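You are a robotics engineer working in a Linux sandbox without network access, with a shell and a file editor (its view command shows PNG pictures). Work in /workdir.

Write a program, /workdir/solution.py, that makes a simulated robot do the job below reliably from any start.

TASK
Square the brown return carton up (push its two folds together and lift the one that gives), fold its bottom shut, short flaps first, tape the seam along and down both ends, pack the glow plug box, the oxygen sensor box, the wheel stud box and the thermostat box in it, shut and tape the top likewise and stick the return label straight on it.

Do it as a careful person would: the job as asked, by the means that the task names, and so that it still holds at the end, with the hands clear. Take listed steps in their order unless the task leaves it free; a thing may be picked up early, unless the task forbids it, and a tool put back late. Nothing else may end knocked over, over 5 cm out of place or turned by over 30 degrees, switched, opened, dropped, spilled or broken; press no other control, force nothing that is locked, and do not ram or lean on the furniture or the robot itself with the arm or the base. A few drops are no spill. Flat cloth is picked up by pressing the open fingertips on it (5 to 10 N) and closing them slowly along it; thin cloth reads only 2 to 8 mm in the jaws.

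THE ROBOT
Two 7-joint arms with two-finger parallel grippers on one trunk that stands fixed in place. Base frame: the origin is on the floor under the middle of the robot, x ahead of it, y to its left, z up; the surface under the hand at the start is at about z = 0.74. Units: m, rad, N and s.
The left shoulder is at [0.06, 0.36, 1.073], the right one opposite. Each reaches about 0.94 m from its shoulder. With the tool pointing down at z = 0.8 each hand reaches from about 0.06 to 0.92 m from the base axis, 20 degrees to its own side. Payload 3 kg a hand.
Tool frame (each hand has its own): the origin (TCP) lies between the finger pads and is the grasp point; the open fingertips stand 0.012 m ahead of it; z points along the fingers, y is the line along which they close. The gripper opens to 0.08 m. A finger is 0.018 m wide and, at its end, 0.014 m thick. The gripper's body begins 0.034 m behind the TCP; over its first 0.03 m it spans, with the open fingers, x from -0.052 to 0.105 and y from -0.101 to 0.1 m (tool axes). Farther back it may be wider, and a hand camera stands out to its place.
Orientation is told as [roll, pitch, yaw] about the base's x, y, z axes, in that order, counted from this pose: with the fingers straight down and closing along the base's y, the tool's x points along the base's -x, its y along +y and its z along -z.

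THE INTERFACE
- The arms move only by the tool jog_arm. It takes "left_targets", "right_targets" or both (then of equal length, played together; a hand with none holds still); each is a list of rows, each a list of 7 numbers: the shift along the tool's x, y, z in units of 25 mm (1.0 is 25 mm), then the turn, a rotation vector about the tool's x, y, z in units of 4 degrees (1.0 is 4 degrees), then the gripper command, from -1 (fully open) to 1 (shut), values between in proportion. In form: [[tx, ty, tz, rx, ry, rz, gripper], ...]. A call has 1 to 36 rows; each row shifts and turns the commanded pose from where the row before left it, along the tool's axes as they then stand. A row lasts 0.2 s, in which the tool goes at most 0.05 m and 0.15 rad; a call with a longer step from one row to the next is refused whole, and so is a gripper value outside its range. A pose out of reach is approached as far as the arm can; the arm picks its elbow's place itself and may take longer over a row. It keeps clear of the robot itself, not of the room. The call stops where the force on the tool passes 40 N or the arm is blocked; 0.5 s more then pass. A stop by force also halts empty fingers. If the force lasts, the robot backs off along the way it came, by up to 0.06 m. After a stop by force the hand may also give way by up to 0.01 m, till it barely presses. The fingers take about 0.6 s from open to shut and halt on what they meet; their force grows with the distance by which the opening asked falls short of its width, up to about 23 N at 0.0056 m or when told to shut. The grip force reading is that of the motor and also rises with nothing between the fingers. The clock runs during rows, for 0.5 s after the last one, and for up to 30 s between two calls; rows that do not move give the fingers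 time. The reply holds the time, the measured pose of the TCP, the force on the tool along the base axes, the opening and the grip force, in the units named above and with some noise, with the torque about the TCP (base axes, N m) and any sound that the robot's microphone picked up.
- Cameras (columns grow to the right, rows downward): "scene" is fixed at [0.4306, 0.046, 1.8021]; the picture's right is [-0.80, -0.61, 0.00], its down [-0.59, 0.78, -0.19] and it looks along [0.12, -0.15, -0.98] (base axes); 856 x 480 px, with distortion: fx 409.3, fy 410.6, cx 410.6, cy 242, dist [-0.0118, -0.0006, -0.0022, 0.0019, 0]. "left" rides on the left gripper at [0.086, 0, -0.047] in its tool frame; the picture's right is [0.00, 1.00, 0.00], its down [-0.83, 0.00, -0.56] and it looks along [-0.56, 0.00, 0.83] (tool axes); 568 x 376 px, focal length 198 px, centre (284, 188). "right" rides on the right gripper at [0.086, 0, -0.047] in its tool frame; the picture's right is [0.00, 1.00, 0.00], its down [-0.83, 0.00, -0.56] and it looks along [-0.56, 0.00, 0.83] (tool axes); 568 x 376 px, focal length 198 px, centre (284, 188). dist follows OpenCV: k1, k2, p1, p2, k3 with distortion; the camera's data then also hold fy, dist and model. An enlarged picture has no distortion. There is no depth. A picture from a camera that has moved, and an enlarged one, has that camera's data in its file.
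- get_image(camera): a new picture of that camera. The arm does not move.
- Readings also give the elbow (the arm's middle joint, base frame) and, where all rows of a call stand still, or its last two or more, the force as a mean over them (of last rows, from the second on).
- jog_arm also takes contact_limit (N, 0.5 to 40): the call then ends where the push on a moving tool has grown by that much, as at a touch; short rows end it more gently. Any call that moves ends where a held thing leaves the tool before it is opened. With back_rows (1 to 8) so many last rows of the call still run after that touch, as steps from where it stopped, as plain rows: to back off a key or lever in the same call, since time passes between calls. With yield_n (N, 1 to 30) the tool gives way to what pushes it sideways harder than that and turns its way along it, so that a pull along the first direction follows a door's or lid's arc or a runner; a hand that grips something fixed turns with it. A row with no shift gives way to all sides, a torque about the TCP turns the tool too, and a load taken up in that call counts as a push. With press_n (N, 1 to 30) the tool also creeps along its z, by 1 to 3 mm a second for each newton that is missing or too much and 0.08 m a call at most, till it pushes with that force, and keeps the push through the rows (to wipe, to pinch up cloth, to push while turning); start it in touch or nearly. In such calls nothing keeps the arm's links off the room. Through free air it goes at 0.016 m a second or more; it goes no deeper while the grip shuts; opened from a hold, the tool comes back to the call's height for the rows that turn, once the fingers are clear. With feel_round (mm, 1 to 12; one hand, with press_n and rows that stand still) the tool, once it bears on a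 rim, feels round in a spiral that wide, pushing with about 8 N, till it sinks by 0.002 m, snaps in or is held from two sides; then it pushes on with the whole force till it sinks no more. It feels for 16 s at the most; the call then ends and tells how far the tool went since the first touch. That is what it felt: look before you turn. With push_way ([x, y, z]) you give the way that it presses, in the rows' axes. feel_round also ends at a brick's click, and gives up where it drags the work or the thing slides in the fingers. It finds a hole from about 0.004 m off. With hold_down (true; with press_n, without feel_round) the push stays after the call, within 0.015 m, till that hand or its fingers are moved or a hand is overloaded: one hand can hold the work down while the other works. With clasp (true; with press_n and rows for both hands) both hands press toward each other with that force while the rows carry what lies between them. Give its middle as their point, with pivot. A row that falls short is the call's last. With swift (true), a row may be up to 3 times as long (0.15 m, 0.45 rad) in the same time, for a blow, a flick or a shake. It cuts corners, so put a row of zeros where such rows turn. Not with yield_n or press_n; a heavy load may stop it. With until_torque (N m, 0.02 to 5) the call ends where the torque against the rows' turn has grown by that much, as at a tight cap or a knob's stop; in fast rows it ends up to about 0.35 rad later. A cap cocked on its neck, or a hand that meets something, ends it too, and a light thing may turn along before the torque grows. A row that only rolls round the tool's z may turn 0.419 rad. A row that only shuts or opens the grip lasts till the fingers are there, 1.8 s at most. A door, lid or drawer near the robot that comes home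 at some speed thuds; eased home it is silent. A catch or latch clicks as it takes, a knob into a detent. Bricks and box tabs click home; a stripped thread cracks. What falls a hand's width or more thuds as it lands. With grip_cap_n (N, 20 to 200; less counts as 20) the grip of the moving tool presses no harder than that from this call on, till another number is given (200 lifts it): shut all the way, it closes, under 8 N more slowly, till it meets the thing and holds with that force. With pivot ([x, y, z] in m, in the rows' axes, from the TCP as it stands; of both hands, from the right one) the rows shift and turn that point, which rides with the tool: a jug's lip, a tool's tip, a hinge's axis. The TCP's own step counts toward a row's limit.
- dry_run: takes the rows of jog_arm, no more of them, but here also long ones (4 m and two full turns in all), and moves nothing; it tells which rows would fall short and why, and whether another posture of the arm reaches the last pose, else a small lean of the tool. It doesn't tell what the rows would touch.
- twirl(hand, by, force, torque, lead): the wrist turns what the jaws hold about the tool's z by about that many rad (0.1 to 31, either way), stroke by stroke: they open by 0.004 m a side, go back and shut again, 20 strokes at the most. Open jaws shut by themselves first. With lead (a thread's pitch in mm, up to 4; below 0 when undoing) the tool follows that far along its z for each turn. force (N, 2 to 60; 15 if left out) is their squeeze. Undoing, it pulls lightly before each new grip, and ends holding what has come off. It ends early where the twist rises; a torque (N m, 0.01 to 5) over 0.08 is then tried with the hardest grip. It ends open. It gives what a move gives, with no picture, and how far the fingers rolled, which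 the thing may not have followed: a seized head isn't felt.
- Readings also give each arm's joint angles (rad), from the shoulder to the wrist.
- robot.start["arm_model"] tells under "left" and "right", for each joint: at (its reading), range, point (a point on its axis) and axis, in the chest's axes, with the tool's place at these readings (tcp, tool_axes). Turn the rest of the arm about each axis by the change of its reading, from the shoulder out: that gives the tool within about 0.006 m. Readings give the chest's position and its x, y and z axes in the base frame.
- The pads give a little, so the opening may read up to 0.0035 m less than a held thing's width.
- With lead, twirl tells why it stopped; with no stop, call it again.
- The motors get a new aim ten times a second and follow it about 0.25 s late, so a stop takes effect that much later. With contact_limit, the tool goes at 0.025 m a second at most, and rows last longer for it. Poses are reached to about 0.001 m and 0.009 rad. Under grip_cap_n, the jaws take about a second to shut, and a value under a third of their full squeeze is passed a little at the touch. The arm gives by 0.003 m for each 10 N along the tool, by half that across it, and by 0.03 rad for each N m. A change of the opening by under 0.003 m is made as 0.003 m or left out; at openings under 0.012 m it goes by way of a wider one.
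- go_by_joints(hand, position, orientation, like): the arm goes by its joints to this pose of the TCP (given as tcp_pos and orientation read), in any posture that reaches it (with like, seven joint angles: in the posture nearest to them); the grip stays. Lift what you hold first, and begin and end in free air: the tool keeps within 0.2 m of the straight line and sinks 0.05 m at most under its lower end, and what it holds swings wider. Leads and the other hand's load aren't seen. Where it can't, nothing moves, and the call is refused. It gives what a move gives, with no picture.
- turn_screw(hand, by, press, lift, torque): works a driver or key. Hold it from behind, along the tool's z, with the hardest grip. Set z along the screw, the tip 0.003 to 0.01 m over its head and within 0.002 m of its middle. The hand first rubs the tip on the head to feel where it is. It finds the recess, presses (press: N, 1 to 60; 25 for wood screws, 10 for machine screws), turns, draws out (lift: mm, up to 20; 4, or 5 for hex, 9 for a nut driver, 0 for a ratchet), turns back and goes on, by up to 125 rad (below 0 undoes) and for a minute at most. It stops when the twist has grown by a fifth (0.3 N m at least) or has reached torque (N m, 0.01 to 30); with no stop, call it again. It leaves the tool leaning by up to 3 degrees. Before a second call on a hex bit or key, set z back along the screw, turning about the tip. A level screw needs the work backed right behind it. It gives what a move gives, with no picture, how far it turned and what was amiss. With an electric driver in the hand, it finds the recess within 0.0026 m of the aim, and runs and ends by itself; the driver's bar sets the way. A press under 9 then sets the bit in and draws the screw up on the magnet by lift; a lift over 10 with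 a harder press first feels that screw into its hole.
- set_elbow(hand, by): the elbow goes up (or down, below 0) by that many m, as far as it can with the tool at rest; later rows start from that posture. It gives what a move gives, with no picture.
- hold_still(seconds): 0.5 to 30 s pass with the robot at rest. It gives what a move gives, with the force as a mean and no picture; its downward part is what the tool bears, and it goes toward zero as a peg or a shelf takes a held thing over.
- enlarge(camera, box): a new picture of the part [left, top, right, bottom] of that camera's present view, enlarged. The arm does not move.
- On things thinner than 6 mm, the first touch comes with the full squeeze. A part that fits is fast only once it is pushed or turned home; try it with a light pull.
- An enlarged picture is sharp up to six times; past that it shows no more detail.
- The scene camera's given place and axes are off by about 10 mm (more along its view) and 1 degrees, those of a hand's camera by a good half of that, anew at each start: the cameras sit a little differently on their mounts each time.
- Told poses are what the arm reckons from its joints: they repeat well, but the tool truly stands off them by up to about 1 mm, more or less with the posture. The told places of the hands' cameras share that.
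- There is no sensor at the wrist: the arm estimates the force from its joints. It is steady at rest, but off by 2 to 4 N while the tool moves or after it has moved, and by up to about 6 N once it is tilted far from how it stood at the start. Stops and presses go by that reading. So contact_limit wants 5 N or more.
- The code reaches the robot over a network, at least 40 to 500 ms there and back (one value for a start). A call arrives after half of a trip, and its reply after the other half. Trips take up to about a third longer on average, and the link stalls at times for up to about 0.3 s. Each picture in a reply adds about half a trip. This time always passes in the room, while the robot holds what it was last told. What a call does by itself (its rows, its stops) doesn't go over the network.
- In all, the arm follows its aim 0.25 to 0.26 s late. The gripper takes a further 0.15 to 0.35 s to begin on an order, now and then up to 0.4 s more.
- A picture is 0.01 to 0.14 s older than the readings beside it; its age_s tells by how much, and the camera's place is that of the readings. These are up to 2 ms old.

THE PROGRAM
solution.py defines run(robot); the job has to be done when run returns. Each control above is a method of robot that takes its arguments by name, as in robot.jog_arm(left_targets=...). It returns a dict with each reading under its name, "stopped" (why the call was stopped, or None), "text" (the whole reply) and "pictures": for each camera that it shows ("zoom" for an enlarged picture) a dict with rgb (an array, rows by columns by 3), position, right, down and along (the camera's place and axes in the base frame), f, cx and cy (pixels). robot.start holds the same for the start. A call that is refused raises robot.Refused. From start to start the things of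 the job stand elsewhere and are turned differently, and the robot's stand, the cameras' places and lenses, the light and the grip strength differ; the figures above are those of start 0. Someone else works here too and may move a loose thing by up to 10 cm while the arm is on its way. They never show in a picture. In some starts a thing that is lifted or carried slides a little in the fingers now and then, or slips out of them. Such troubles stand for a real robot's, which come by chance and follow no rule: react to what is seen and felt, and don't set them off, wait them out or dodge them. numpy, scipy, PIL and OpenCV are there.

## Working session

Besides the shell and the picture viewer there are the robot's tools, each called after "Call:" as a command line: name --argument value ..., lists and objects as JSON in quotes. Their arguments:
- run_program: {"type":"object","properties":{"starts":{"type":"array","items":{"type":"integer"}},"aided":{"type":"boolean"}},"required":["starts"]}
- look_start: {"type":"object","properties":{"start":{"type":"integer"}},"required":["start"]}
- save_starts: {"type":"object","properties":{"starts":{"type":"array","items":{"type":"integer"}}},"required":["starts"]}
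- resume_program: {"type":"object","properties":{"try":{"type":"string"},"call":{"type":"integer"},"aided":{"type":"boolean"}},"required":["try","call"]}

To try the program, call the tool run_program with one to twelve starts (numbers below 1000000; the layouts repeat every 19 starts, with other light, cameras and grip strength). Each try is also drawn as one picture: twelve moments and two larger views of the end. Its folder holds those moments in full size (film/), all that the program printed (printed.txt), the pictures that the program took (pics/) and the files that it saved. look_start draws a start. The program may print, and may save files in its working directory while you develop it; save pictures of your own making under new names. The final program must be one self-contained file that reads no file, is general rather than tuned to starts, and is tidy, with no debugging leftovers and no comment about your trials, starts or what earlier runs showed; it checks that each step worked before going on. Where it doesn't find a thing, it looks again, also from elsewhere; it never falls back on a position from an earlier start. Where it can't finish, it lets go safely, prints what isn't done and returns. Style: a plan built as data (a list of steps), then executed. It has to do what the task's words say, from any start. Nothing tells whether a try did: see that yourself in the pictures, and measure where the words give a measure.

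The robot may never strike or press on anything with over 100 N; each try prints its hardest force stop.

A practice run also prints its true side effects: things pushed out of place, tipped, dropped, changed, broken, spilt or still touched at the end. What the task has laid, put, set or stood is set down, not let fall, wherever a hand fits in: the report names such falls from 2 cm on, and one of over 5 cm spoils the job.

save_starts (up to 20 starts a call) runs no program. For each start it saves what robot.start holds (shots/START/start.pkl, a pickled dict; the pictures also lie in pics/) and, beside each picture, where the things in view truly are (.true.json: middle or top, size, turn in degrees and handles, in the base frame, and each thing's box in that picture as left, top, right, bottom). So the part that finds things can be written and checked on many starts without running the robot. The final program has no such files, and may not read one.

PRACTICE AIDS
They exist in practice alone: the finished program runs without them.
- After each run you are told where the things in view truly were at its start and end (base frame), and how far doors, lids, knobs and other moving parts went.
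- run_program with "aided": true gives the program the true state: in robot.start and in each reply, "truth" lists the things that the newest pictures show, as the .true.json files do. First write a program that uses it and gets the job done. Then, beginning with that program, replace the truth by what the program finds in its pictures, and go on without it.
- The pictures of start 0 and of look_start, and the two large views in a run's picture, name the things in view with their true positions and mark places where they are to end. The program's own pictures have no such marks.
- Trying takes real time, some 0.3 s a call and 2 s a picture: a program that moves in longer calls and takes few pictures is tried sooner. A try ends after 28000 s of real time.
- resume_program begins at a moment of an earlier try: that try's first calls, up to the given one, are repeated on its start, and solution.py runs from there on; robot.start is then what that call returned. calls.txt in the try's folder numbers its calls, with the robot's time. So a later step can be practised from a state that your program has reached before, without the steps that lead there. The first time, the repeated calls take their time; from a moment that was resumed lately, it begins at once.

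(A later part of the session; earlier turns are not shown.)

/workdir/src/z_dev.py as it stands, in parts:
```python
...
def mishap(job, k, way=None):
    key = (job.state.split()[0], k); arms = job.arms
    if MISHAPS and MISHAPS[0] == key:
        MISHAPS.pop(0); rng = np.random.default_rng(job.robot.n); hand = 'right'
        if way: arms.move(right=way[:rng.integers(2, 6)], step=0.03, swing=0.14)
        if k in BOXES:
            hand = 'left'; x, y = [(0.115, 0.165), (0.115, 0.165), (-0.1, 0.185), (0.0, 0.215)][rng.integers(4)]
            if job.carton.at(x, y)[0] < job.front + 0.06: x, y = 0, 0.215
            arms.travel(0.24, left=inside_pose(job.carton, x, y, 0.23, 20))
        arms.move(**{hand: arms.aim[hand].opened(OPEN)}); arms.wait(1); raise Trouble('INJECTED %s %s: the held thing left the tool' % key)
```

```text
truly, at the start (base frame, m): brown return carton middle [0.69, -0.203, 0.742], turned -74.0 degrees; glow plug box middle [0.593, 0.064, 0.754], turned -88.0 degrees; brown return carton inside top [0.647, -0.216, 0.828], turned -74.0 degrees; oxygen sensor box middle [0.706, 0.0, 0.762], turned 163.0 degrees; wheel stud box middle [0.717, 0.092, 0.76], turned 92.0 degrees; thermostat box middle [0.681, 0.289, 0.765], turned 15.0 degrees; return label middle [0.83, 0.093, 0.815], turned -88.0 degrees; brown return carton front bottom flap middle [0.6, -0.23, 0.742], turned to 0.0 degrees (shut 90.0, open 0.0); brown return carton left bottom flap middle [0.593, -0.195, 0.749], turned to 0.0 degrees (shut 90.0, open 0.0); brown return carton back bottom flap middle [0.648, -0.393, 0.752], turned to 0.0 degrees (shut 90.0, open 0.0); brown return carton left wall middle [0.68, -0.169, 0.749], turned to 2.0 degrees (shut 90.0, open 0.0); brown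 return carton back wall middle [0.738, -0.366, 0.752], turned to 178.0 degrees (shut 90.0, open 0.0); brown return carton left top flap middle [0.766, -0.144, 0.749], turned to 0.0 degrees (shut 90.0, open 0.0); brown return carton front top flap middle [0.78, -0.177, 0.742], turned to 0.0 degrees (shut 90.0, open 0.0); label feeder middle [0.856, 0.094, 0.777], turned -88.0 degrees; brown return carton back top flap middle [0.828, -0.34, 0.752], turned to 0.0 degrees (shut 90.0, open 0.0)
truly, at the end (base frame, m): 
truly, parts that move: brown return carton front bottom flap turns from 90 (shut) to 0 (open) degrees: 0 at the start, 0 to 90.3 on the way, 90.2 at the end; brown return carton left bottom flap turns from 90 (shut) to 0 (open) degrees: 0 at the start, -1.3 to 140.8 on the way, 89.9 at the end; brown return carton back bottom flap turns from 90 (shut) to 0 (open) degrees: 0 at the start, 0 to 90.3 on the way, 90.2 at the end; brown return carton left wall turns from 90 (shut) to 0 (open) degrees: 2 at the start, 2 to 134.2 on the way, 89.4 at the end; brown return carton back wall turns from 90 (shut) to 0 (open) degrees: 178 at the start, 45.8 to 178 on the way, 90.6 at the end; brown return carton left top flap turns from 90 (shut) to 0 (open) degrees: 0 at the start, -83.4 to 0.2 on the way, -45.4 at the end; brown return carton front top flap turns from 90 (shut) to 0 (open) degrees: 0 at the start, -71.9 to 1.3 on the way, -39.5 at the end; brown return carton back top flap turns from 90 (shut) to 0 (open) degrees: 0 at the start, -95 to 1.4 on the way, -52.7 at the end

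start 201: the program ran to its end; ended at 2422 s after 1285 calls; force stops 0; side effects: none; picture: runs/102_start201/film.png
truly, at the start (base frame, m): brown return carton middle [0.447, -0.119, 0.742], turned -76.0 degrees; glow plug box middle [0.549, 0.073, 0.754], turned 160.0 degrees; brown return carton inside top [0.404, -0.129, 0.828], turned -76.0 degrees; oxygen sensor box middle [0.541, 0.168, 0.762], turned 164.0 degrees; wheel stud box middle [0.408, 0.153, 0.76], turned 14.0 degrees; thermostat box middle [0.533, 0.304, 0.765], turned -162.0 degrees; return label middle [0.689, 0.082, 0.815], turned -118.0 degrees; brown return carton back top flap middle [0.579, -0.261, 0.752], turned to 0.0 degrees (shut 90.0, open 0.0); brown return carton back wall middle [0.488, -0.284, 0.752], turned to 178.0 degrees (shut 90.0, open 0.0); red tape gun middle [0.633, -0.507, 0.769], turned 32.0 degrees; label feeder middle [0.712, 0.069, 0.777], turned -118.0 degrees; brown return carton back bottom flap middle [0.397, -0.306, 0.752], turned to 0.0 degrees (shut 90.0, open 0.0); brown return carton front top flap middle [0.539, -0.096, 0.742], turned to 0.0 degrees (shut 90.0, open 0.0); brown return carton left top flap middle [0.527, -0.063, 0.749], turned to 0.0 degrees (shut 90.0, open 0.0); leaflet middle [0.936, -0.191, 0.873], turned -87.0 degrees; brown return carton left wall middle [0.439, -0.085, 0.749], turned to 2.0 degrees (shut 90.0, open 0.0)
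truly, at the end (base frame, m): brown return carton middle [0.625, -0.233, 0.792], turned -88.0 degrees; glow plug box middle [0.539, -0.168, 0.761], turned 7.0 degrees; brown return carton inside top [0.538, -0.236, 0.748], turned -88.0 degrees; oxygen sensor box middle [0.535, -0.315, 0.77], turned 3.0 degrees; wheel stud box middle [0.515, -0.235, 0.763], turned -88.0 degrees; thermostat box middle [0.586, -0.234, 0.768], turned 93.0 degrees; return label middle [0.689, 0.082, 0.815], turned -118.0 degrees; red tape gun middle [0.635, -0.508, 0.769], turned 33.0 degrees; brown return carton right wall middle [0.542, -0.361, 0.792], turned to 87.7 degrees (shut 90.0, open 0.0); brown return carton right top flap middle [0.539, -0.318, 0.84], turned to 88.9 degrees (shut 90.0, open 0.0); brown return carton right bottom flap middle [0.539, -0.318, 0.745], turned to 89.7 degrees (shut 90.0, open 0.0); brown return carton front top flap middle [0.59, -0.234, 0.869], turned to 53.0 degrees (shut 90.0, open 0.0); brown return carton back top flap middle [0.485, -0.244, 0.87], turned to 51.3 degrees (shut 90.0, open 0.0); brown return carton back wall middle [0.452, -0.245, 0.792], turned to 92.3 degrees (shut 90.0, open 0.0); brown return carton front bottom flap middle [0.582, -0.234, 0.742], turned to 90.0 degrees (shut 90.0, open 0.0); brown return carton back bottom flap middle [0.495, -0.244, 0.742], turned to 90.0 degrees (shut 90.0, open 0.0)
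truly, parts that move: brown return carton back top flap turns from 90 (shut) to 0 (open) degrees: 0 at the start, -95.2 to 90.3 on the way, 51.3 at the end; brown return carton back wall turns from 90 (shut) to 0 (open) degrees: 178 at the start, 47.4 to 178 on the way, 92.3 at the end; brown return carton back bottom flap turns from 90 (shut) to 0 (open) degrees: 0 at the start, -1.1 to 90.3 on the way, 90 at the end; brown return carton front top flap turns from 90 (shut) to 0 (open) degrees: 0 at the start, -77.3 to 90.3 on the way, 53 at the end; brown return carton left top flap turns from 90 (shut) to 0 (open) degrees: 0 at the start, -83 to 100.8 on the way, 90 at the end; brown return carton left wall turns from 90 (shut) to 0 (open) degrees: 2 at the start, 2 to 132.6 on the way, 87.7 at the end; brown return carton left bottom flap turns from 90 (shut) to 0 (open) degrees: 0 at the start, -1.6 to 144.6 on the way, 89.7 at the end; brown return carton front bottom flap turns from 90 (shut) to 0 (open) degrees: 0 at the start, -1.2 to 90.3 on the way, 90 at the end

start 202: the program ran to its end; ended at 1739 s after 1079 calls; force stops 0; side effects: none; picture: runs/102_start202/film.png
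truly, at the start (base frame, m): brown return carton middle [0.596, -0.26, 0.742], turned -98.0 degrees; glow plug box middle [0.579, 0.056, 0.754], turned -21.0 degrees; brown return carton inside top [0.552, -0.253, 0.828], turned -98.0 degrees; oxygen sensor box middle [0.533, 0.187, 0.762], turned 28.0 degrees; wheel stud box middle [0.679, -0.04, 0.76], turned 98.0 degrees; thermostat box middle [0.667, 0.234, 0.765], turned -20.0 degrees; return label middle [0.792, 0.004, 0.815], turned -116.0 degrees; brown return carton back bottom flap middle [0.479, -0.414, 0.752], turned to 0.0 degrees (shut 90.0, open 0.0); brown return carton right bottom flap middle [0.477, -0.45, 0.745], turned to -0.0 degrees (shut 90.0, open 0.0); brown return carton back wall middle [0.571, -0.428, 0.752], turned to 178.0 degrees (shut 90.0, open 0.0); brown return carton front bottom flap middle [0.503, -0.246, 0.742], turned to 0.0 degrees (shut 90.0, open 0.0); brown return carton right wall middle [0.566, -0.463, 0.745], turned to 2.0 degrees (shut 90.0, open 0.0); brown return carton left bottom flap middle [0.512, -0.212, 0.749], turned to 0.0 degrees (shut 90.0, open 0.0); brown return carton left wall middle [0.601, -0.225, 0.749], turned to 2.0 degrees (shut 90.0, open 0.0); brown return carton back top flap middle [0.664, -0.442, 0.752], turned to 0.0 degrees (shut 90.0, open 0.0); brown return carton right top flap middle [0.655, -0.476, 0.745], turned to -0.0 degrees (shut 90.0, open 0.0)
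truly, at the end (base frame, m): brown return carton middle [0.66, -0.177, 0.792], turned -84.0 degrees; return label middle [0.531, -0.188, 0.845], turned -174.0 degrees
truly, parts that move: brown return carton back bottom flap turns from 90 (shut) to 0 (open) degrees: 0 at the start, 0 to 90.3 on the way, 90 at the end; brown return carton right bottom flap turns from 90 (shut) to 0 (open) degrees: -0 at the start, -0 to 145.6 on the way, 89.7 at the end; brown return carton back wall turns from 90 (shut) to 0 (open) degrees: 178 at the start, 45.6 to 178 on the way, 91.7 at the end; brown return carton front bottom flap turns from 90 (shut) to 0 (open) degrees: 0 at the start, 0 to 90.3 on the way, 90 at the end; brown return carton right wall turns from 90 (shut) to 0 (open) degrees: 2 at the start, 2 to 134.4 on the way, 88.3 at the end; brown return carton left bottom flap turns from 90 (shut) to 0 (open) degrees: 0 at the start, -0.7 to 146.2 on the way, 89.7 at the end; brown return carton left wall turns from 90 (shut) to 0 (open) degrees: 2 at the start, 2 to 134.4 on the way, 88.3 at the end; brown return carton back top flap turns from 90 (shut) to 0 (open) degrees: 0 at the start, -96.8 to 90.3 on the way, 90.2 at the end

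start 203: the program ran to its end; ended at 1499 s after 895 calls; force stops 4, the hardest at 53 N; side effects: pr carton back top is still touched; pr gun is still touched; picture: runs/102_start203/film.png
truly, at the start (base frame, m): brown return carton middle [0.702, -0.158, 0.742], turned -113.0 degrees; glow plug box middle [0.691, 0.306, 0.754], turned -58.0 degrees; brown return carton inside top [0.66, -0.141, 0.828], turned -113.0 degrees; oxygen sensor box middle [0.644, 0.052, 0.762], turned 179.0 degrees; wheel stud box middle [0.585, 0.16, 0.76], turned -109.0 degrees; thermostat box middle [0.715, 0.186, 0.765], turned -84.0 degrees; return label middle [0.851, 0.106, 0.815], turned -86.0 degrees; brown return carton back bottom flap middle [0.55, -0.279, 0.752], turned to 0.0 degrees (shut 90.0, open 0.0); brown return carton back wall middle [0.637, -0.315, 0.752], turned to 178.0 degrees (shut 90.0, open 0.0); brown return carton front bottom flap middle [0.615, -0.122, 0.742], turned to 0.0 degrees (shut 90.0, open 0.0); brown return carton left bottom flap middle [0.632, -0.091, 0.749], turned to 0.0 degrees (shut 90.0, open 0.0); label feeder middle [0.877, 0.108, 0.777], turned -86.0 degrees; brown return carton left wall middle [0.715, -0.125, 0.749], turned to 2.0 degrees (shut 90.0, open 0.0); brown return carton back top flap middle [0.723, -0.351, 0.752], turned to 0.0 degrees (shut 90.0, open 0.0); brown return carton front top flap middle [0.788, -0.194, 0.742], turned to 0.0 degrees (shut 90.0, open 0.0)
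truly, at the end (base frame, m): brown return carton middle [0.745, -0.488, 0.792], turned -88.0 degrees; glow plug box middle [0.661, -0.417, 0.761], turned -178.0 degrees; oxygen sensor box middle [0.651, -0.569, 0.77], turned 2.0 degrees; wheel stud box middle [0.636, -0.492, 0.763], turned -177.0 degrees; thermostat box middle [0.705, -0.488, 0.768], turned 93.0 degrees; return label middle [0.851, 0.106, 0.815], turned -86.0 degrees; brown return carton right top flap middle [0.66, -0.574, 0.839], turned to 89.9 degrees (shut 90.0, open 0.0); brown return carton back top flap middle [0.615, -0.5, 0.843], turned to 90.2 degrees (shut 90.0, open 0.0); brown return carton right wall middle [0.663, -0.617, 0.792], turned to 87.8 degrees (shut 90.0, open 0.0); brown return carton front top flap middle [0.702, -0.49, 0.843], turned to 90.2 degrees (shut 90.0, open 0.0); red tape gun middle [0.737, -0.574, 0.877], turned -16.0 degrees; brown return carton right bottom flap middle [0.66, -0.574, 0.745], turned to 89.7 degrees (shut 90.0, open 0.0); brown return carton back wall middle [0.572, -0.502, 0.792], turned to 92.2 degrees (shut 90.0, open 0.0); brown return carton back bottom flap middle [0.615, -0.5, 0.742], turned to 90.0 degrees (shut 90.0, open 0.0); brown return carton front bottom flap middle [0.702, -0.49, 0.742], turned to 90.0 degrees (shut 90.0, open 0.0); brown return carton left top flap middle [0.657, -0.416, 0.839], turned to 89.9 degrees (shut 90.0, open 0.0)
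truly, parts that move: brown return carton back bottom flap turns from 90 (shut) to 0 (open) degrees: 0 at the start, -1 to 90.3 on the way, 90 at the end; brown return carton back wall turns from 90 (shut) to 0 (open) degrees: 178 at the start, 45.8 to 178 on the way, 92.2 at the end; brown return carton front bottom flap turns from 90 (shut) to 0 (open) degrees: 0 at the start, -0.6 to 90.3 on the way, 90 at the end; brown return carton left bottom flap turns from 90 (shut) to 0 (open) degrees: 0 at the start, -1.1 to 146.3 on the way, 89.7 at the end; brown return carton left wall turns from 90 (shut) to 0 (open) degrees: 2 at the start, 2 to 134.2 on the way, 87.8 at the end; brown return carton back top flap turns from 90 (shut) to 0 (open) degrees: 0 at the start, -95 to 90.3 on the way, 90.2 at the end; brown return carton front top flap turns from 90 (shut) to 0 (open) degrees: 0 at the start, -74 to 90.3 on the way, 90.2 at the end; brown return carton left top flap turns from 90 (shut) to 0 (open) degrees: 0 at the start, -82 to 101.4 on the way, 89.9 at the end

start 204: the program ran to its end; ended at 2028 s after 1030 calls; force stops 0; side effects: none; picture: runs/102_start204/film.png
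truly, at the start (base frame, m): brown return carton middle [0.567, -0.111, 0.742], turned -81.0 degrees; glow plug box middle [0.603, 0.12, 0.754], turned -102.0 degrees; brown return carton inside top [0.523, -0.118, 0.828], turned -81.0 degrees; oxygen sensor box middle [0.524, 0.293, 0.762], turned -149.0 degrees; wheel stud box middle [0.646, 0.28, 0.76], turned -98.0 degrees; thermostat box middle [0.512, 0.183, 0.765], turned 178.0 degrees; return label middle [0.737, 0.144, 0.815], turned -100.0 degrees; brown return carton back bottom flap middle [0.501, -0.294, 0.752], turned to 0.0 degrees (shut 90.0, open 0.0); brown return carton back wall middle [0.594, -0.279, 0.752], turned to 178.0 degrees (shut 90.0, open 0.0); brown return carton front bottom flap middle [0.475, -0.126, 0.742], turned to 0.0 degrees (shut 90.0, open 0.0); brown return carton left bottom flap middle [0.473, -0.091, 0.749], turned to 0.0 degrees (shut 90.0, open 0.0); brown return carton left wall middle [0.562, -0.077, 0.749], turned to 2.0 degrees (shut 90.0, open 0.0); brown return carton back top flap middle [0.687, -0.264, 0.752], turned to 0.0 degrees (shut 90.0, open 0.0); brown return carton front top flap middle [0.66, -0.097, 0.742], turned to 0.0 degrees (shut 90.0, open 0.0); brown return carton left top flap middle [0.651, -0.062, 0.749], turned to 0.0 degrees (shut 90.0, open 0.0); red tape gun middle [0.691, -0.468, 0.769], turned 24.0 degrees
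truly, at the end (base frame, m): brown return carton middle [0.664, -0.189, 0.792], turned -85.0 degrees; return label middle [0.535, -0.199, 0.845], turned -175.0 degrees
truly, parts that move: brown return carton back bottom flap turns from 90 (shut) to 0 (open) degrees: 0 at the start, 0 to 90.3 on the way, 90 at the end; brown return carton back wall turns from 90 (shut) to 0 (open) degrees: 178 at the start, 45.7 to 178 on the way, 91.7 at the end; brown return carton front bottom flap turns from 90 (shut) to 0 (open) degrees: 0 at the start, 0 to 90.3 on the way, 90 at the end; brown return carton left bottom flap turns from 90 (shut) to 0 (open) degrees: 0 at the start, -0.9 to 142.2 on the way, 89.7 at the end; brown return carton left wall turns from 90 (shut) to 0 (open) degrees: 2 at the start, 2 to 134.3 on the way, 88.3 at the end; brown return carton back top flap turns from 90 (shut) to 0 (open) degrees: 0 at the start, -95 to 90.3 on the way, 90.1 at the end; brown return carton front top flap turns from 90 (shut) to 0 (open) degrees: 0 at the start, -74.6 to 90.3 on the way, 90.1 at the end; brown return carton left top flap turns from 90 (shut) to 0 (open) degrees: 0 at the start, -83.8 to 99.6 on the way, 89.9 at the end

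start 208: the program ran to its end; ended at 1725 s after 1105 calls; force stops 0; side effects: none; picture: runs/102_start208/film.png
truly, at the start (base frame, m): brown return carton middle [0.715, -0.202, 0.742], turned -88.0 degrees; glow plug box middle [0.56, -0.023, 0.754], turned 100.0 degrees; brown return carton inside top [0.671, -0.203, 0.828], turned -88.0 degrees; oxygen sensor box middle [0.707, 0.001, 0.762], turned -104.0 degrees; wheel stud box middle [0.623, 0.236, 0.76], turned -153.0 degrees; thermostat box middle [0.721, 0.183, 0.765], turned -163.0 degrees; return label middle [0.829, 0.089, 0.815], turned -117.0 degrees; brown return carton back bottom flap middle [0.626, -0.374, 0.752], turned to 0.0 degrees (shut 90.0, open 0.0); brown return carton front bottom flap middle [0.622, -0.204, 0.742], turned to 0.0 degrees (shut 90.0, open 0.0); brown return carton back wall middle [0.72, -0.372, 0.752], turned to 178.0 degrees (shut 90.0, open 0.0); brown return carton left bottom flap middle [0.625, -0.169, 0.749], turned to 0.0 degrees (shut 90.0, open 0.0); brown return carton left wall middle [0.714, -0.167, 0.749], turned to 2.0 degrees (shut 90.0, open 0.0); label feeder middle [0.852, 0.077, 0.777], turned -117.0 degrees; brown return carton back top flap middle [0.814, -0.369, 0.752], turned to 0.0 degrees (shut 90.0, open 0.0); brown return carton front top flap middle [0.809, -0.199, 0.742], turned to 0.0 degrees (shut 90.0, open 0.0); brown return carton left top flap middle [0.804, -0.164, 0.749], turned to 0.0 degrees (shut 90.0, open 0.0)
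truly, at the end (base frame, m): brown return carton middle [0.711, -0.153, 0.792], turned -84.0 degrees; return label middle [0.582, -0.161, 0.845], turned -174.0 degrees
truly, parts that move: brown return carton back bottom flap turns from 90 (shut) to 0 (open) degrees: 0 at the start, 0 to 90.3 on the way, 90 at the end; brown return carton front bottom flap turns from 90 (shut) to 0 (open) degrees: 0 at the start, 0 to 90.3 on the way, 90 at the end; brown return carton back wall turns from 90 (shut) to 0 (open) degrees: 178 at the start, 45.6 to 178 on the way, 90.6 at the end; brown return carton left bottom flap turns from 90 (shut) to 0 (open) degrees: 0 at the start, -1 to 142.3 on the way, 89.7 at the end; brown return carton left wall turns from 90 (shut) to 0 (open) degrees: 2 at the start, 2 to 134.4 on the way, 89.4 at the end; brown return carton back top flap turns from 90 (shut) to 0 (open) degrees: 0 at the start, -94.2 to 90.3 on the way, 90.2 at the end; brown return carton front top flap turns from 90 (shut) to 0 (open) degrees: 0 at the start, -67 to 90.3 on the way, 90.1 at the end; brown return carton left top flap turns from 90 (shut) to 0 (open) degrees: 0 at the start, -84.6 to 100.8 on the way, 89.9 at the end

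start 210: the program ran to its end; ended at 1895 s after 1218 calls; force stops 0; side effects: none; picture: runs/102_start210/film.png
truly, at the start (base frame, m): brown return carton middle [0.7, -0.065, 0.742], turned -90.0 degrees; glow plug box middle [0.552, 0.184, 0.754], turned 175.0 degrees; brown return carton inside top [0.655, -0.065, 0.828], turned -90.0 degrees; oxygen sensor box middle [0.688, 0.144, 0.762], turned -120.0 degrees; wheel stud box middle [0.594, 0.322, 0.76], turned -155.0 degrees; thermostat box middle [0.68, 0.349, 0.765], turned -151.0 degrees; return label middle [0.805, 0.195, 0.815], turned -90.0 degrees; brown return carton front bottom flap middle [0.606, -0.065, 0.742], turned to 0.0 degrees (shut 90.0, open 0.0); brown return carton left bottom flap middle [0.61, -0.03, 0.749], turned to 0.0 degrees (shut 90.0, open 0.0); brown return carton back bottom flap middle [0.606, -0.235, 0.752], turned to 0.0 degrees (shut 90.0, open 0.0); brown return carton left wall middle [0.7, -0.03, 0.749], turned to 2.0 degrees (shut 90.0, open 0.0); label feeder middle [0.831, 0.195, 0.777], turned -90.0 degrees; brown return carton back wall middle [0.7, -0.235, 0.752], turned to 178.0 degrees (shut 90.0, open 0.0); brown return carton left top flap middle [0.79, -0.03, 0.749], turned to 0.0 degrees (shut 90.0, open 0.0); brown return carton front top flap middle [0.794, -0.065, 0.742], turned to 0.0 degrees (shut 90.0, open 0.0); brown return carton back top flap middle [0.794, -0.235, 0.752], turned to 0.0 degrees (shut 90.0, open 0.0)
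truly, at the end (base frame, m): brown return carton middle [0.715, -0.154, 0.792], turned -84.0 degrees; return label middle [0.587, -0.165, 0.845], turned -174.0 degrees
truly, parts that move: brown return carton front bottom flap turns from 90 (shut) to 0 (open) degrees: 0 at the start, 0 to 90.3 on the way, 90 at the end; brown return carton left bottom flap turns from 90 (shut) to 0 (open) degrees: 0 at the start, -1.4 to 141.6 on the way, 89.7 at the end; brown return carton back bottom flap turns from 90 (shut) to 0 (open) degrees: 0 at the start, 0 to 90.3 on the way, 90 at the end; brown return carton left wall turns from 90 (shut) to 0 (open) degrees: 2 at the start, 2 to 134.4 on the way, 89 at the end; brown return carton back wall turns from 90 (shut) to 0 (open) degrees: 178 at the start, 45.6 to 178 on the way, 91 at the end; brown return carton left top flap turns from 90 (shut) to 0 (open) degrees: 0 at the start, -83.5 to 101 on the way, 89.9 at the end; brown return carton front top flap turns from 90 (shut) to 0 (open) degrees: 0 at the start, -63.2 to 90.3 on the way, 90.1 at the end; brown return carton back top flap turns from 90 (shut) to 0 (open) degrees: 0 at the start, -93.2 to 90.3 on the way, 90.1 at the end

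start 211: the program ran to its end; ended at 1913 s after 913 calls; force stops 4, the hardest at 57 N; side effects: pr carton back top is still touched; pr gun is still touched; picture: runs/102_start211/film.png
truly, at the start (base frame, m): brown return carton middle [0.501, -0.104, 0.742], turned -84.0 degrees; glow plug box middle [0.536, 0.109, 0.754], turned -47.0 degrees; brown return carton inside top [0.456, -0.109, 0.828], turned -84.0 degrees; oxygen sensor box middle [0.714, 0.287, 0.762], turned 155.0 degrees; wheel stud box middle [0.445, 0.316, 0.76], turned 45.0 degrees; thermostat box middle [0.596, 0.247, 0.765], turned -112.0 degrees; return label middle [0.69, 0.112, 0.815], turned -97.0 degrees; brown return carton back top flap middle [0.612, -0.263, 0.752], turned to 0.0 degrees (shut 90.0, open 0.0); brown return carton back wall middle [0.519, -0.273, 0.752], turned to 178.0 degrees (shut 90.0, open 0.0); brown return carton front top flap middle [0.594, -0.094, 0.742], turned to 0.0 degrees (shut 90.0, open 0.0); brown return carton back bottom flap middle [0.426, -0.283, 0.752], turned to 0.0 degrees (shut 90.0, open 0.0); brown return carton left top flap middle [0.586, -0.06, 0.749], turned to 0.0 degrees (shut 90.0, open 0.0); brown return carton left wall middle [0.497, -0.069, 0.749], turned to 2.0 degrees (shut 90.0, open 0.0); brown return carton front bottom flap middle [0.407, -0.114, 0.742], turned to 0.0 degrees (shut 90.0, open 0.0); brown return carton left bottom flap middle [0.407, -0.079, 0.749], turned to 0.0 degrees (shut 90.0, open 0.0); label feeder middle [0.716, 0.109, 0.777], turned -97.0 degrees
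truly, at the end (base frame, m): brown return carton middle [0.692, -0.519, 0.792], turned -88.0 degrees; glow plug box middle [0.61, -0.454, 0.761], turned 179.0 degrees; oxygen sensor box middle [0.602, -0.609, 0.77], turned 3.0 degrees; wheel stud box middle [0.581, -0.524, 0.763], turned -87.0 degrees; thermostat box middle [0.652, -0.519, 0.768], turned 93.0 degrees; return label middle [0.69, 0.112, 0.815], turned -97.0 degrees; brown return carton back top flap middle [0.562, -0.53, 0.843], turned to 90.2 degrees (shut 90.0, open 0.0); brown return carton right top flap middle [0.607, -0.604, 0.839], turned to 89.9 degrees (shut 90.0, open 0.0); brown return carton front top flap middle [0.649, -0.52, 0.843], turned to 90.2 degrees (shut 90.0, open 0.0); brown return carton back wall middle [0.518, -0.532, 0.792], turned to 92.2 degrees (shut 90.0, open 0.0); brown return carton left top flap middle [0.604, -0.447, 0.839], turned to 89.9 degrees (shut 90.0, open 0.0); brown return carton right wall middle [0.61, -0.647, 0.792], turned to 87.8 degrees (shut 90.0, open 0.0); red tape gun middle [0.67, -0.545, 0.877], turned -4.0 degrees; brown return carton back bottom flap middle [0.562, -0.53, 0.742], turned to 90.0 degrees (shut 90.0, open 0.0); brown return carton right bottom flap middle [0.607, -0.604, 0.745], turned to 89.7 degrees (shut 90.0, open 0.0); brown return carton front bottom flap middle [0.649, -0.52, 0.742], turned to 90.0 degrees (shut 90.0, open 0.0)
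truly, parts that move: brown return carton back top flap turns from 90 (shut) to 0 (open) degrees: 0 at the start, -95 to 90.3 on the way, 90.2 at the end; brown return carton back wall turns from 90 (shut) to 0 (open) degrees: 178 at the start, 46.1 to 178 on the way, 92.2 at the end; brown return carton front top flap turns from 90 (shut) to 0 (open) degrees: 0 at the start, -75.2 to 90.3 on the way, 90.2 at the end; brown return carton back bottom flap turns from 90 (shut) to 0 (open) degrees: 0 at the start, 0 to 90.3 on the way, 90 at the end; brown return carton left top flap turns from 90 (shut) to 0 (open) degrees: 0 at the start, -82.2 to 100.3 on the way, 89.9 at the end; brown return carton left wall turns from 90 (shut) to 0 (open) degrees: 2 at the start, 2 to 133.9 on the way, 87.8 at the end; brown return carton front bottom flap turns from 90 (shut) to 0 (open) degrees: 0 at the start, 0 to 90.3 on the way, 90 at the end; brown return carton left bottom flap turns from 90 (shut) to 0 (open) degrees: 0 at the start, -0.8 to 145.8 on the way, 89.7 at the end

start 215: the program ran to its end; ended at 235 s after 198 calls; force stops 0; side effects: none; picture: runs/102_start215/film.png
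truly, at the start (base frame, m): glow plug box middle [0.305, 0.076, 0.754], turned 74.0 degrees; brown return carton inside top [0.36, -0.196, 0.828], turned -86.0 degrees; oxygen sensor box middle [0.425, 0.05, 0.762], turned -93.0 degrees; wheel stud box middle [0.359, 0.182, 0.76], turned -179.0 degrees; thermostat box middle [0.408, 0.255, 0.765], turned 1.0 degrees; return label middle [0.555, 0.095, 0.815], turned -90.0 degrees; label feeder middle [0.581, 0.095, 0.777], turned -90.0 degrees; brown return carton back top flap middle [0.508, -0.357, 0.752], turned to 0.0 degrees (shut 90.0, open 0.0); leaflet middle [0.829, -0.25, 0.873], turned -90.0 degrees; brown return carton right top flap middle [0.507, -0.392, 0.745], turned to -0.0 degrees (shut 90.0, open 0.0); brown return carton front top flap middle [0.498, -0.187, 0.742], turned to 0.0 degrees (shut 90.0, open 0.0); water pump box middle [0.86, 0.27, 0.805], turned -85.0 degrees; brown return carton left top flap middle [0.492, -0.152, 0.749], turned to 0.0 degrees (shut 90.0, open 0.0); brown return carton back wall middle [0.415, -0.363, 0.752], turned to 178.0 degrees (shut 90.0, open 0.0); brown return carton right wall middle [0.417, -0.398, 0.745], turned to 2.0 degrees (shut 90.0, open 0.0); brown return carton left wall middle [0.402, -0.158, 0.749], turned to 2.0 degrees (shut 90.0, open 0.0)
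truly, at the end (base frame, m): brown return carton middle [0.396, -0.269, 0.742], turned -89.0 degrees; glow plug box middle [0.305, 0.076, 0.754], turned 74.0 degrees; oxygen sensor box middle [0.51, 0.259, 0.762], turned -93.0 degrees; wheel stud box middle [0.359, 0.182, 0.76], turned -179.0 degrees; thermostat box middle [0.408, 0.255, 0.765], turned 1.0 degrees; return label middle [0.555, 0.095, 0.815], turned -90.0 degrees; brown return carton right bottom flap middle [0.308, -0.392, 0.828], turned to -0.0 degrees (shut 90.0, open 0.0); brown return carton right wall middle [0.398, -0.391, 0.829], turned to 89.9 degrees (shut 90.0, open 0.0); brown return carton back bottom flap middle [0.302, -0.27, 0.915], turned to 0.0 degrees (shut 90.0, open 0.0); brown return carton back wall middle [0.396, -0.269, 0.915], turned to 90.1 degrees (shut 90.0, open 0.0); brown return carton right top flap middle [0.487, -0.39, 0.828], turned to 0.2 degrees (shut 90.0, open 0.0); red tape gun middle [0.464, -0.588, 0.769], turned 5.0 degrees; brown return carton back top flap middle [0.49, -0.268, 0.915], turned to 0.0 degrees (shut 90.0, open 0.0); brown return carton front bottom flap middle [0.302, -0.27, 0.742], turned to 0.0 degrees (shut 90.0, open 0.0)
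truly, parts that move: brown return carton back top flap turns from 90 (shut) to 0 (open) degrees: 0 at the start, 0 to 0 on the way, 0 at the end; brown return carton right top flap turns from 90 (shut) to 0 (open) degrees: -0 at the start, -0 to 0.2 on the way, 0.2 at the end; brown return carton front top flap turns from 90 (shut) to 0 (open) degrees: 0 at the start, 0 to 0 on the way, 0 at the end; brown return carton left top flap turns from 90 (shut) to 0 (open) degrees: 0 at the start, 0 to 0 on the way, 0 at the end; brown return carton back wall turns from 90 (shut) to 0 (open) degrees: 178 at the start, 45.4 to 178 on the way, 90.1 at the end; brown return carton right wall turns from 90 (shut) to 0 (open) degrees: 2 at the start, 2 to 134.6 on the way, 89.9 at the end; brown return carton left wall turns from 90 (shut) to 0 (open) degrees: 2 at the start, 2 to 134.6 on the way, 89.9 at the end; brown return carton right bottom flap turns from 90 (shut) to 0 (open) degrees: -0 at the start, -0 to -0 on the way, -0 at the end
```

```bash
cd /workdir && dev/OV | grep -v "F changed" | sed "s/('err.*//" | cut -c1-110 | awk '/^#####/{printf "\n%s\n",$0;next}{printf "%s; ",$0}' | sed 's/the held thing left the tool/LEFT/g; s/stopped in //g; s/TROUBLE/T/g'
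```

```text
##### 102_start197
T INJECTED bottom 0: LEFT; #250 [ 9 -1 49] yaw 102 tilt 92 ;  move_gun 0.08 0.12; #281 [ 0 30 28] yaw -42 tilt 1 ;  move_gun 0.056 0.06; #312 [ 1 0 28] yaw 6 tilt 1 ; T INJECTED top glow plug box: LEFT; #653 MOVED thermostat box [-60 38 0] 0; #851 row 4 (right hand): F passed its limit at 44 N ; #857 row 34 (right hand): F passed its limit at 71 N ; #863 row 7 (right hand): F passed its limit at 49 N ; #869 row 7 (right hand): F passed its limit at 50 N ; RuntimeError: TIRED; END 871 t=1593; 
##### 102_start198
T INJECTED bottom 0: LEFT; #289 [67 24 27] yaw 121 tilt 4 ;  nudge_gun 0.0 False; #319 [-72 -20 27] yaw 122 tilt 3 ;  move_gun 0.056 0.06; #348 [ 5 1 27] yaw 12 tilt 1 ; #634 heard: thud; T INJECTED top thermostat box: LEFT; T INJECTED top 1: LEFT; #858 [-62 85 85] yaw 92 tilt 92 ;  move_gun 0.08 0.12; #889 [ 8 10 27] yaw -5 tilt 0 ;  move_gun 0.056 0.06; #920 [ 2 0 27] yaw 12 tilt 1 ; label (array([0., 1., 0.]), np.float64(0.4)); END 1112 t=1763; 
##### 102_start199
T INJECTED bottom 0: LEFT; #235 [ 59 -41 26] yaw 81 tilt 5 ;  move_gun 0.056 0.06; #264 [ 3 0 28] yaw 6 tilt 1 ; #304 heard: thud | row 3 (right hand): LEFT; #309 !dry_run right hand would fall short: row 3, 4, 5, 6 (row 3: joint 5, 6 at its end ; short by 0.002 m and;  by joints right; #334 [-24 -55 45] yaw 94 tilt 93 ;  move_gun 0.08 0.12; #366 [-8 5 27] yaw -13 tilt 0 ;  move_gun 0.056 0.06; #397 [ 3 0 27] yaw 6 tilt 1 ; #443 right hand: row 12 (row 12: joint 6 at its end ; short by 0.008 m and 0.035 rad); #664 heard: thud; T INJECTED top glow plug box: LEFT; T INJECTED top 0: LEFT; #975 [ -1 -54 27] yaw 30 tilt 1 ;  move_gun 0.056 0.06; #1004 [ 4 0 27] yaw 5 tilt 1 ; #1051 right hand: row 12 (row 12: joint 6, 7 at its end ; short by 0.007 m and 0.035 rad); #1112 row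 7 (right hand): LEFT; #1144 [ 23 -100 27] yaw 9 tilt 1 ;  move_gun 0.056 0.06; #1173 [ 4 0 27] yaw 5 tilt 1 ; #1209 row 23 (right hand): LEFT; #1239 [ 44 -18 47] yaw 129 tilt 93 ;  move_gun 0.08 0.12; #1247 row 23 (right hand): LEFT; #1280 [ 83 -120 48] yaw 127 tilt 92 ;  move_gun 0.08 0.12; #1311 [-4 17 28] yaw -17 tilt 1 ;  move_gun 0.056 0.06; #1342 [ 2 0 27] yaw 6 tilt 1 ; #1356 MOVED carton [11 6 0] 6; #1402 right hand: row 11 (row 11: joint 6, 7 at its end ; short by 0.009 m and 0.035 rad); RuntimeError: TIRED; END 1415 t=2254; 
##### 102_start200
T INJECTED bottom 0: LEFT; #274 [-150 61 48] yaw 101 tilt 92 ;  move_gun 0.08 0.12; #305 [-5 36 28] yaw -48 tilt 1 ;  move_gun 0.056 0.06; #336 [ 4 0 27] yaw -0 tilt 0 ; #517 MOVED carton [13 2 0] 1; #542 heard: thud; T INJECTED top glow plug box: LEFT; T there is no room to take the glow plug box; T there is no room to take the glow plug box; T there is no room to take the glow plug box; T there is no room to take the glow plug box; RuntimeError: TIRED; END 690 t=1133; 
##### 102_start201
T INJECTED bottom 0: LEFT; #234 [ 6 -96 27] yaw 99 tilt 5 ;  move_gun 0.056 0.06; #265 [ 1 0 28] yaw 33 tilt 1 ; #304 row 9 (right hand): LEFT; #336 [-19 -99 28] yaw 76 tilt 4 ;  move_gun 0.056 0.06; #367 [ 1 -1 28] yaw 33 tilt 1 ; #416 right hand: row 9 (row 9: joint 6 at its end ; short by 0.006 m and 0.035 rad); #635 heard: thud; T INJECTED top glow plug box: LEFT; #727 heard: thud | row 7 (left hand): LEFT; #952 right hand: row 14 (row 14: joint 6, 7 at its end ; short by 0.008 m and 0.035 rad); #1013 row 9 (right hand): LEFT; #1045 [ -46 -132 28] yaw 42 tilt 2 ;  move_gun 0.056 0.06; #1076 [ 0 0 28] yaw 33 tilt 1 ; #1122 right hand: row 13 (row 13: joint 6, 7 at its end ; short by 0.008 m and 0.035 rad); T the tape did not take all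 along; #1271 right hand: row 13 (row 13: joint 6, 7 at its end ; short by 0.008 m and 0.035 rad); RuntimeError: TIRED; END 1285 t=2420; 
##### 102_start202
#162 MOVED carton [ 1 -11 0] -1; T INJECTED bottom 0: LEFT; #254 [55 41 28] yaw 119 tilt 4 ;  move_gun 0.046 0; #287 [-2 75 28] yaw 119 tilt 5 ;  move_gun 0.056 0.06; #316 [ 2 2 28] yaw 30 tilt 0 ; #492 MOVED carton [-17 -2 0] 0; #573 heard: thud; T INJECTED top wheel stud box: LEFT; T INJECTED top 0: LEFT; #801 !dry_run right hand would fall short: row 3, 4, 5, 6 (row 3: joint 5, 6 at its end ; short by 0.02 m and ;  by joints right; #826 [-45 143 85] yaw 111 tilt 92 ;  move_gun 0.08 0.12; #857 [12 22 28] yaw -21 tilt 2 ;  move_gun 0.056 0.06; #888 [ 2 0 28] yaw 30 tilt 1 ; label (array([ 2., -1., 0.]), np.float64(0.1)); END 1079 t=1739; 
##### 102_start203
T INJECTED bottom 0: LEFT; #212 !dry_run right hand would fall short: row 3, 4, 5, 6 (row 3: joint 5, 6 at its end ; short by 0.018 m and;  by joints right; #238 [-56 137 86] yaw 131 tilt 91 ;  move_gun 0.065 0; #269 [-10 -4 85] yaw 129 tilt 92 ;  move_gun 0.08 0.12; #300 [ 8 -17 27] yaw 6 tilt 1 ;  move_gun 0.056 0.06; #331 [ 2 1 27] yaw -17 tilt 0 ; #619 heard: thud; T INJECTED top thermostat box: LEFT; #881 row 2 (right hand): F passed its limit at 50 N ; #887 row 8 (right hand): F passed its limit at 49 N ; #893 row 8 (right hand): F passed its limit at 53 N ; RuntimeError: TIRED; END 895 t=1499; 
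##### 102_start204
T INJECTED bottom 0: LEFT; #225 !dry_run right hand would fall short: row 3, 4, 5, 6 (row 3: joint 5, 6 at its end ; short by 0.019 m and;  by joints right; #252 [-66 3 87] yaw 104 tilt 91 ;  move_gun 0.065 0; #281 [-23 -55 86] yaw 102 tilt 92 ;  move_gun 0.08 0.12; #313 [14 -1 28] yaw 37 tilt 1 ; #509 heard: thud; T INJECTED top glow plug box: LEFT; #782 row 7 (right hand): LEFT; #812 [ -38 -104 28] yaw 30 tilt 1 ;  move_gun 0.056 0.06; #841 [ 2 0 29] yaw 25 tilt 1 ; label (array([ 3., -1., 0.]), np.float64(0.2)); END 1030 t=2028; 
##### 102_start208
T INJECTED bottom 0: LEFT; #258 [-122 86 46] yaw 99 tilt 93 ;  move_gun 0.08 0.12; #289 [-3 29 30] yaw -44 tilt 0 ;  move_gun 0.056 0.06; #320 [ 3 0 28] yaw 7 tilt 1 ; #504 MOVED carton [23 5 0] -2; #627 heard: thud; T INJECTED top thermostat box: LEFT; T INJECTED top 1: LEFT; #852 [-155 154 84] yaw 95 tilt 93 ;  move_gun 0.08 0.12; #883 [ 0 26 29] yaw -46 tilt 0 ;  move_gun 0.056 0.06; #914 [ 3 0 27] yaw 7 tilt 1 ; label (array([ 1., -0., 0.]), np.float64(0.1)); END 1105 t=1725; 
##### 102_start210
T INJECTED bottom 0: LEFT; #214 !dry_run right hand would fall short: row 3, 4, 5, 6 (row 3: joint 5, 6 at its end ; short by 0.015 m and;  by joints right; #239 [-38 32 87] yaw 96 tilt 93 ;  move_gun 0.065 0; #247 row 6 (right hand): LEFT; #275 [ 23 -127 49] yaw 106 tilt 92 ;  move_gun 0.08 0.12; #307 [-9 15 28] yaw -13 tilt 0 ;  move_gun 0.056 0.06; #338 [ 3 0 28] yaw 6 tilt 1 ; #502 MOVED carton [ 4 -19 0] -1; #509 MOVED carton [23 5 0] -4; #547 heard: thud; T INJECTED top glow plug box: LEFT; #601 heard: thud | row 21 (left hand): LEFT; #660 heard: thud | row 9 (left hand): LEFT; #723 heard: thud | row 7 (left hand): LEFT; #756 SLID oxygen sensor box [-0. -0. 10.] tilt 2; T INJECTED top 2: LEFT; #962 [-52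 266 144] yaw 93 tilt 91 ;  move_gun 0.08 0.22; #994 [-21 14 28] yaw -22 tilt 1 ;  move_gun 0.056 0.06; #1025 [ 2 0 28] yaw 6 tilt 1 ; label (array([2., 1., 0.]), np.float64(0.0)); END 1218 t=1895; 
##### 102_start211
#52 MOVED glow plug box [44 61 0] 0; T the fingers did not get a proper hold; T there is no room to take the glow plug box; T INJECTED bottom 0: LEFT; #298 [-14 69 86] yaw 94 tilt 91 ;  move_gun 0.065 0; #327 [-7 -1 86] yaw 94 tilt 92 ;  move_gun 0.08 0.12; #358 [11 -2 27] yaw 10 tilt 1 ; #560 heard: thud; T INJECTED top glow plug box: LEFT; #893 row 3 (right hand): F passed its limit at 42 N ; #899 row 34 (right hand): F passed its limit at 41 N ; #905 row 7 (right hand): F passed its limit at 57 N ; #911 row 7 (right hand): F passed its limit at 40 N ; RuntimeError: TIRED; END 913 t=1911; 
##### 102_start215
#119 !dry_run left hand would fall short: row 5, 6 (row 5: the arm would meet the other arm; short by 0.014 m ;  by joints left;  REFUSED go_by_joints it found no way there; nothing moved; T the left hand finds no way to its goal; #143 !dry_run left hand would fall short: row 5, 6 (row 5: the arm would meet the other arm; short by 0.02 m a;  by joints left;  REFUSED go_by_joints it found no way there; nothing moved; T the left hand finds no way to its goal; #167 !dry_run left hand would fall short: row 5, 6 (row 5: the arm would meet the other arm; short by 0.018 m ;  by joints left;  REFUSED go_by_joints it found no way there; nothing moved; T the left hand finds no way to its goal; #191 !dry_run left hand would fall short: row 5, 6 (row 5: the arm would meet the other arm; short by 0.017 m ;  by joints left;  REFUSED go_by_joints it found no way there; nothing moved; T the left hand finds no way to its goal; RuntimeError: TIRED; END 194 t=235; 
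```

```bash
cd /workdir && W=170 dev/A 197 851 8 2; W=170 dev/A 203 881 6 1; W=170 dev/A 199 443 6 3; dev/A 199 1402 3 6;  grep -n "did not take" -B9 runs/102_start201/log.txt | cut -c1-170; tail -12 runs/102_start201/log.txt | cut -c1-150; grep -c "snap" runs/102_*/log.txt | tr '\n' ' '; W=250 dev/A 215 119 5 0; grep "^station" runs/102_start215/log.txt runs/101_start196/log.txt
```

```text
--- 197
#793 t=1466 beside | r e=[0,1,0] F=[3,-2,-5] g=21.9/37 @@ [-1.8,1.5,1.1,2.0,-2.3,-0.3,-1.7]
  wall d=5.0 F=6.3 True
  seam z=0.4 F=8.5 True  seam z=0.3 F=9.6 True  seam z=0.5 F=7.6 True
  seam z=0.5 F=12.2 True  seam z=1.4 F=8.4 True  seam z=1.2 F=11.8 True
#831 t=1533 hold | l e=[5,-1,7] F=[-3,2,10] g=80.1 @@ [0.3,1.1,0.8,1.2,-0.8,1.1,-1.4]
  wall d=2.5 F=5.0 True
  took [1 1 1 1 1 1 1 1 1 1]
#847   !jog_arm heard: snap
#851   !jog_arm stopped in row 4 (right hand): F passed its limit at 44 N 
#853   S trouble851 btf=90 carton=[85,-321,52]/-86/90 fbf=90 ftf=90 glow=[9,-245,21]/4/180 lbf=90 ltf=90 lw=88 oxygen=[-12,-396,30]/-174/0 red=[-6,-271,224]/101/88 rtf=90
--- 203
  wall d=5.0 F=5.1 True
  took [1 1 1 1 1 1 1 1 1 1]
#870   !jog_arm heard: snap
#874   !jog_arm heard: snap | stopped in row 3 (right hand): F passed its limit at 46 N 
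#876   S trouble874 btf=90 carton=[87,-333,52]/-88/90 fbf=90 ftf=90 glow=[10,-254,21]/-178/0 lbf=90 ltf=90 lw=88 oxygen=[-14,-405,30]/2/0 red=[1,-268,231]/89/91 rtf=90 th
#881   !jog_arm stopped in row 2 (right hand): F passed its limit at 50 N 
--- 199
#397   see tape gun  from home [ 3  0 27] yaw 6 tilt 1 ('err',[2,0,-1],0)
#400   bottom folded: [3. 5.] 1 skew -5 err [ 2. -3.] -0.3 | bbf=53 fbf=53 lbf=90 lw=88 rbf=89 rtf=6 fits ['*0.981','0.959']
#422 t=634 grip | r e=[0,1,0] F=[1,-3,3] g=22.0/33 @@ [-1.0,0.7,0.4,2.3,-1.0,0.0,0.2]
#432 t=647 hold | l e=[1,-1,5] F=[-1,-2,18] g=79.2 @@ [0.8,0.4,-0.1,2.0,1.0,0.5,-1.6]
#434 t=656 beside | r e=[0,0,0] F=[2,1,-4] g=22.0/34 @@ [-1.9,1.4,1.3,2.4,-0.8,-0.2,-3.1]
  wall d=2.5 F=1.3 True
#443   !jog_arm right hand out of reach,approached as far as the arm can: row 12 (row 12: joint 6 at its end (1 is at the shoulder); short by 0.008 m and 0.035 rad)
#445   !jog_arm heard: snap
#449   !jog_arm stopped in row 6 (right hand): F changed by as much as was asked
#449 t=686 set down | r e=[0,0,0] F=[0,0,0] g=22.0/32 @@ [-0.6,0.6,0.3,2.3,0.8,-0.0,-1.3]
--- 199
#1391 t=2209 hold | l e=[1,0,10] F=[-1,-1,19] g=78.8 @@ [0.3,0.6,0.5,1.9,0.8,0.3,-1.6]
#1393 t=2218 beside | r e=[1,1,0] F=[4,1,-2] g=22.0/33 @@ [-1.9,1.4,1.1,2.5,-0.8,-0.3,-3.2]
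  wall d=5.0 F=2.4 True
#1402   !jog_arm right hand out of reach,approached as far as the arm can: row 11 (row 11: joint 6,7 at its end (1 is at the shoulder); short by 0.009 m and 0.035 rad)
#1403   !jog_arm heard: snap
#1406 t=2242 set down | r e=[1,0,0] F=[3,2,-3] g=22.0/33 @@ [-0.6,0.6,0.3,2.3,0.9,-0.0,-1.4]
 line 2200,in steps
    if not attempt(job,step): let_go(job); raise Trouble('GAVE UP')
           ~~~~~~~^^^^^^^^^^^
169-TROUBLE a move was cut short: right hand out of reach, approached as far as the arm can: row 13 (row 13: joint 6, 7 at its end (1 is at the shoulder); short by 0.008 
170-#1135   S trouble1133 bbf=90 btf=51 carton=[85,5,52]/-88/90 fbf=90 ftf=53 glow=[1,72,21]/7/180 oxygen=[-6,-75,30]/3/0 rbf=90 red=[90,-269,29]/32/0 rtf=89 thermostat=[
171-#1150   top folded: [ 5. -3.] -2 skew 4 err [ 2. -4.] -0.2 | btf=51 ftf=53 ltf=89 lw=88 rtf=89 fits ['*0.965', '0.950']
172-#1171 t=2216 grip | r e=[0,0,1] F=[-1,-2,3] g=22.1/43 @@ [-1.2, 0.9, 0.7, 2.1, -0.9, 0.3, -0.5]
173-#1183 t=2235 hold | l e=[1,0,9] F=[-4,4,19] g=79.2 @@ [0.7, 0.6, 0.2, 1.9, 1.0, 0.4, -1.7]
174-#1185 t=2244 beside | r e=[0,0,0] F=[-6,-4,-1] g=21.8/43 @@ [-2.0, 1.5, 1.1, 2.5, -0.8, -0.2, -3.2]
175-  wall d=17.5 F=4.3 False
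176-#1202   !jog_arm stopped in row 3 (right hand): F changed by as much as was asked
177-#1202 t=2271 set down | r e=[0,0,0] F=[-2,-2,3] g=21.8/43 @@ [-0.7, 0.6, 0.4, 2.2, 0.4, 0.2, -1.4]
178:TROUBLE the tape did not take all along
    if not attempt(job, step): let_go(job); raise Trouble('GAVE UP')
           ~~~~~~~^^^^^^^^^^^
  File "solution.py", line 2073, in attempt
    tired(job, step, trouble)
    ~~~~~^^^^^^^^^^^^^^^^^^^^
  File "solution.py", line 2185, in tired
    if job.robot.seen.count(key) >= 4 and 'left the tool' not in str(trouble): raise RuntimeError('TIRED')
                                                                               ^^^^^^^^^^^^^^^^^^^^^^^^^^^
RuntimeError: TIRED

#1285   S fail bbf=90 btf=51 carton=[85,5,52]/-88/90 fbf=90 ftf=53 glow=[1,72,21]/7/180 oxygen=[-7,-75,30]/3/0 rbf=90 red=[89,-270,29]/33/0 rtf=89 the
END 1285 t=2420
runs/102_start197/log.txt:2 runs/102_start198/log.txt:2 runs/102_start199/log.txt:4 runs/102_start200/log.txt:1 runs/102_start201/log.txt:5 runs/102_start202/log.txt:2 runs/102_start203/log.txt:3 runs/102_start204/log.txt:2 runs/102_start208/log.txt:3 runs/102_start210/log.txt:3 runs/102_start211/log.txt:2 runs/102_start215/log.txt:0 --- 215
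#76 t=82 press [0.012 0.008] | l e=[0,-1,5] F=[-1,5,11] g=0.0 | r e=[-1,0,4] F=[-4,0,11] g=0.0 @@ [0.6,0.8,0.4,1.8,-0.5,0.7,-0.2] [0.1,0.3,-0.1,2.8,0.2,0.0,-1.9]
[12  2 -9  0][ 8  1 -5  0][ 6 -2 -4  0][ 5 -1 -3 -1][10  9 -8  0][10  6 -6  0][10  8 -6 -1][ 4  2 -3  0][ 5  1 -7  1]#103 t=125 hook0.005 | l e=[2,0,1] F=[0,2,1] g=0.0 | r e=[0,-1,4] F=[-3,-4,13] g=0.0 @@ [0.6,0.6,0.3,2.2,-0.3,0.2,-0.5] [0.6,-0.2,-0.
#105 t=130 over | r e=[-1,0,0] F=[-2,-2,1] g=0.0 @@ [0.5,-0.0,-0.3,2.8,-0.7,0.5,-0.7]
#111   tube: [-88. -31.] -1 skew 1 err [46. -1.] -0.9 | lw=90 fits ['*0.970']
== 4 stand it bottom up RESUME 114 t=148.6
#119   !dry_run left hand would fall short: row 5,6 (row 5: the arm would meet the other arm; short by 0.014 m and 0.07 rad; no clear posture reaches the last pose from here; it does with the tool turned by [-0.122,
runs/102_start215/log.txt:station [ 0.485 -0.238] goal [-0.09  0.08] 1 lying [-0.02 -0.  ] 1
runs/101_start196/log.txt:station [ 0.485 -0.238] goal [-0.07  0.08] -4 lying [-0.02 -0.  ] 1
```

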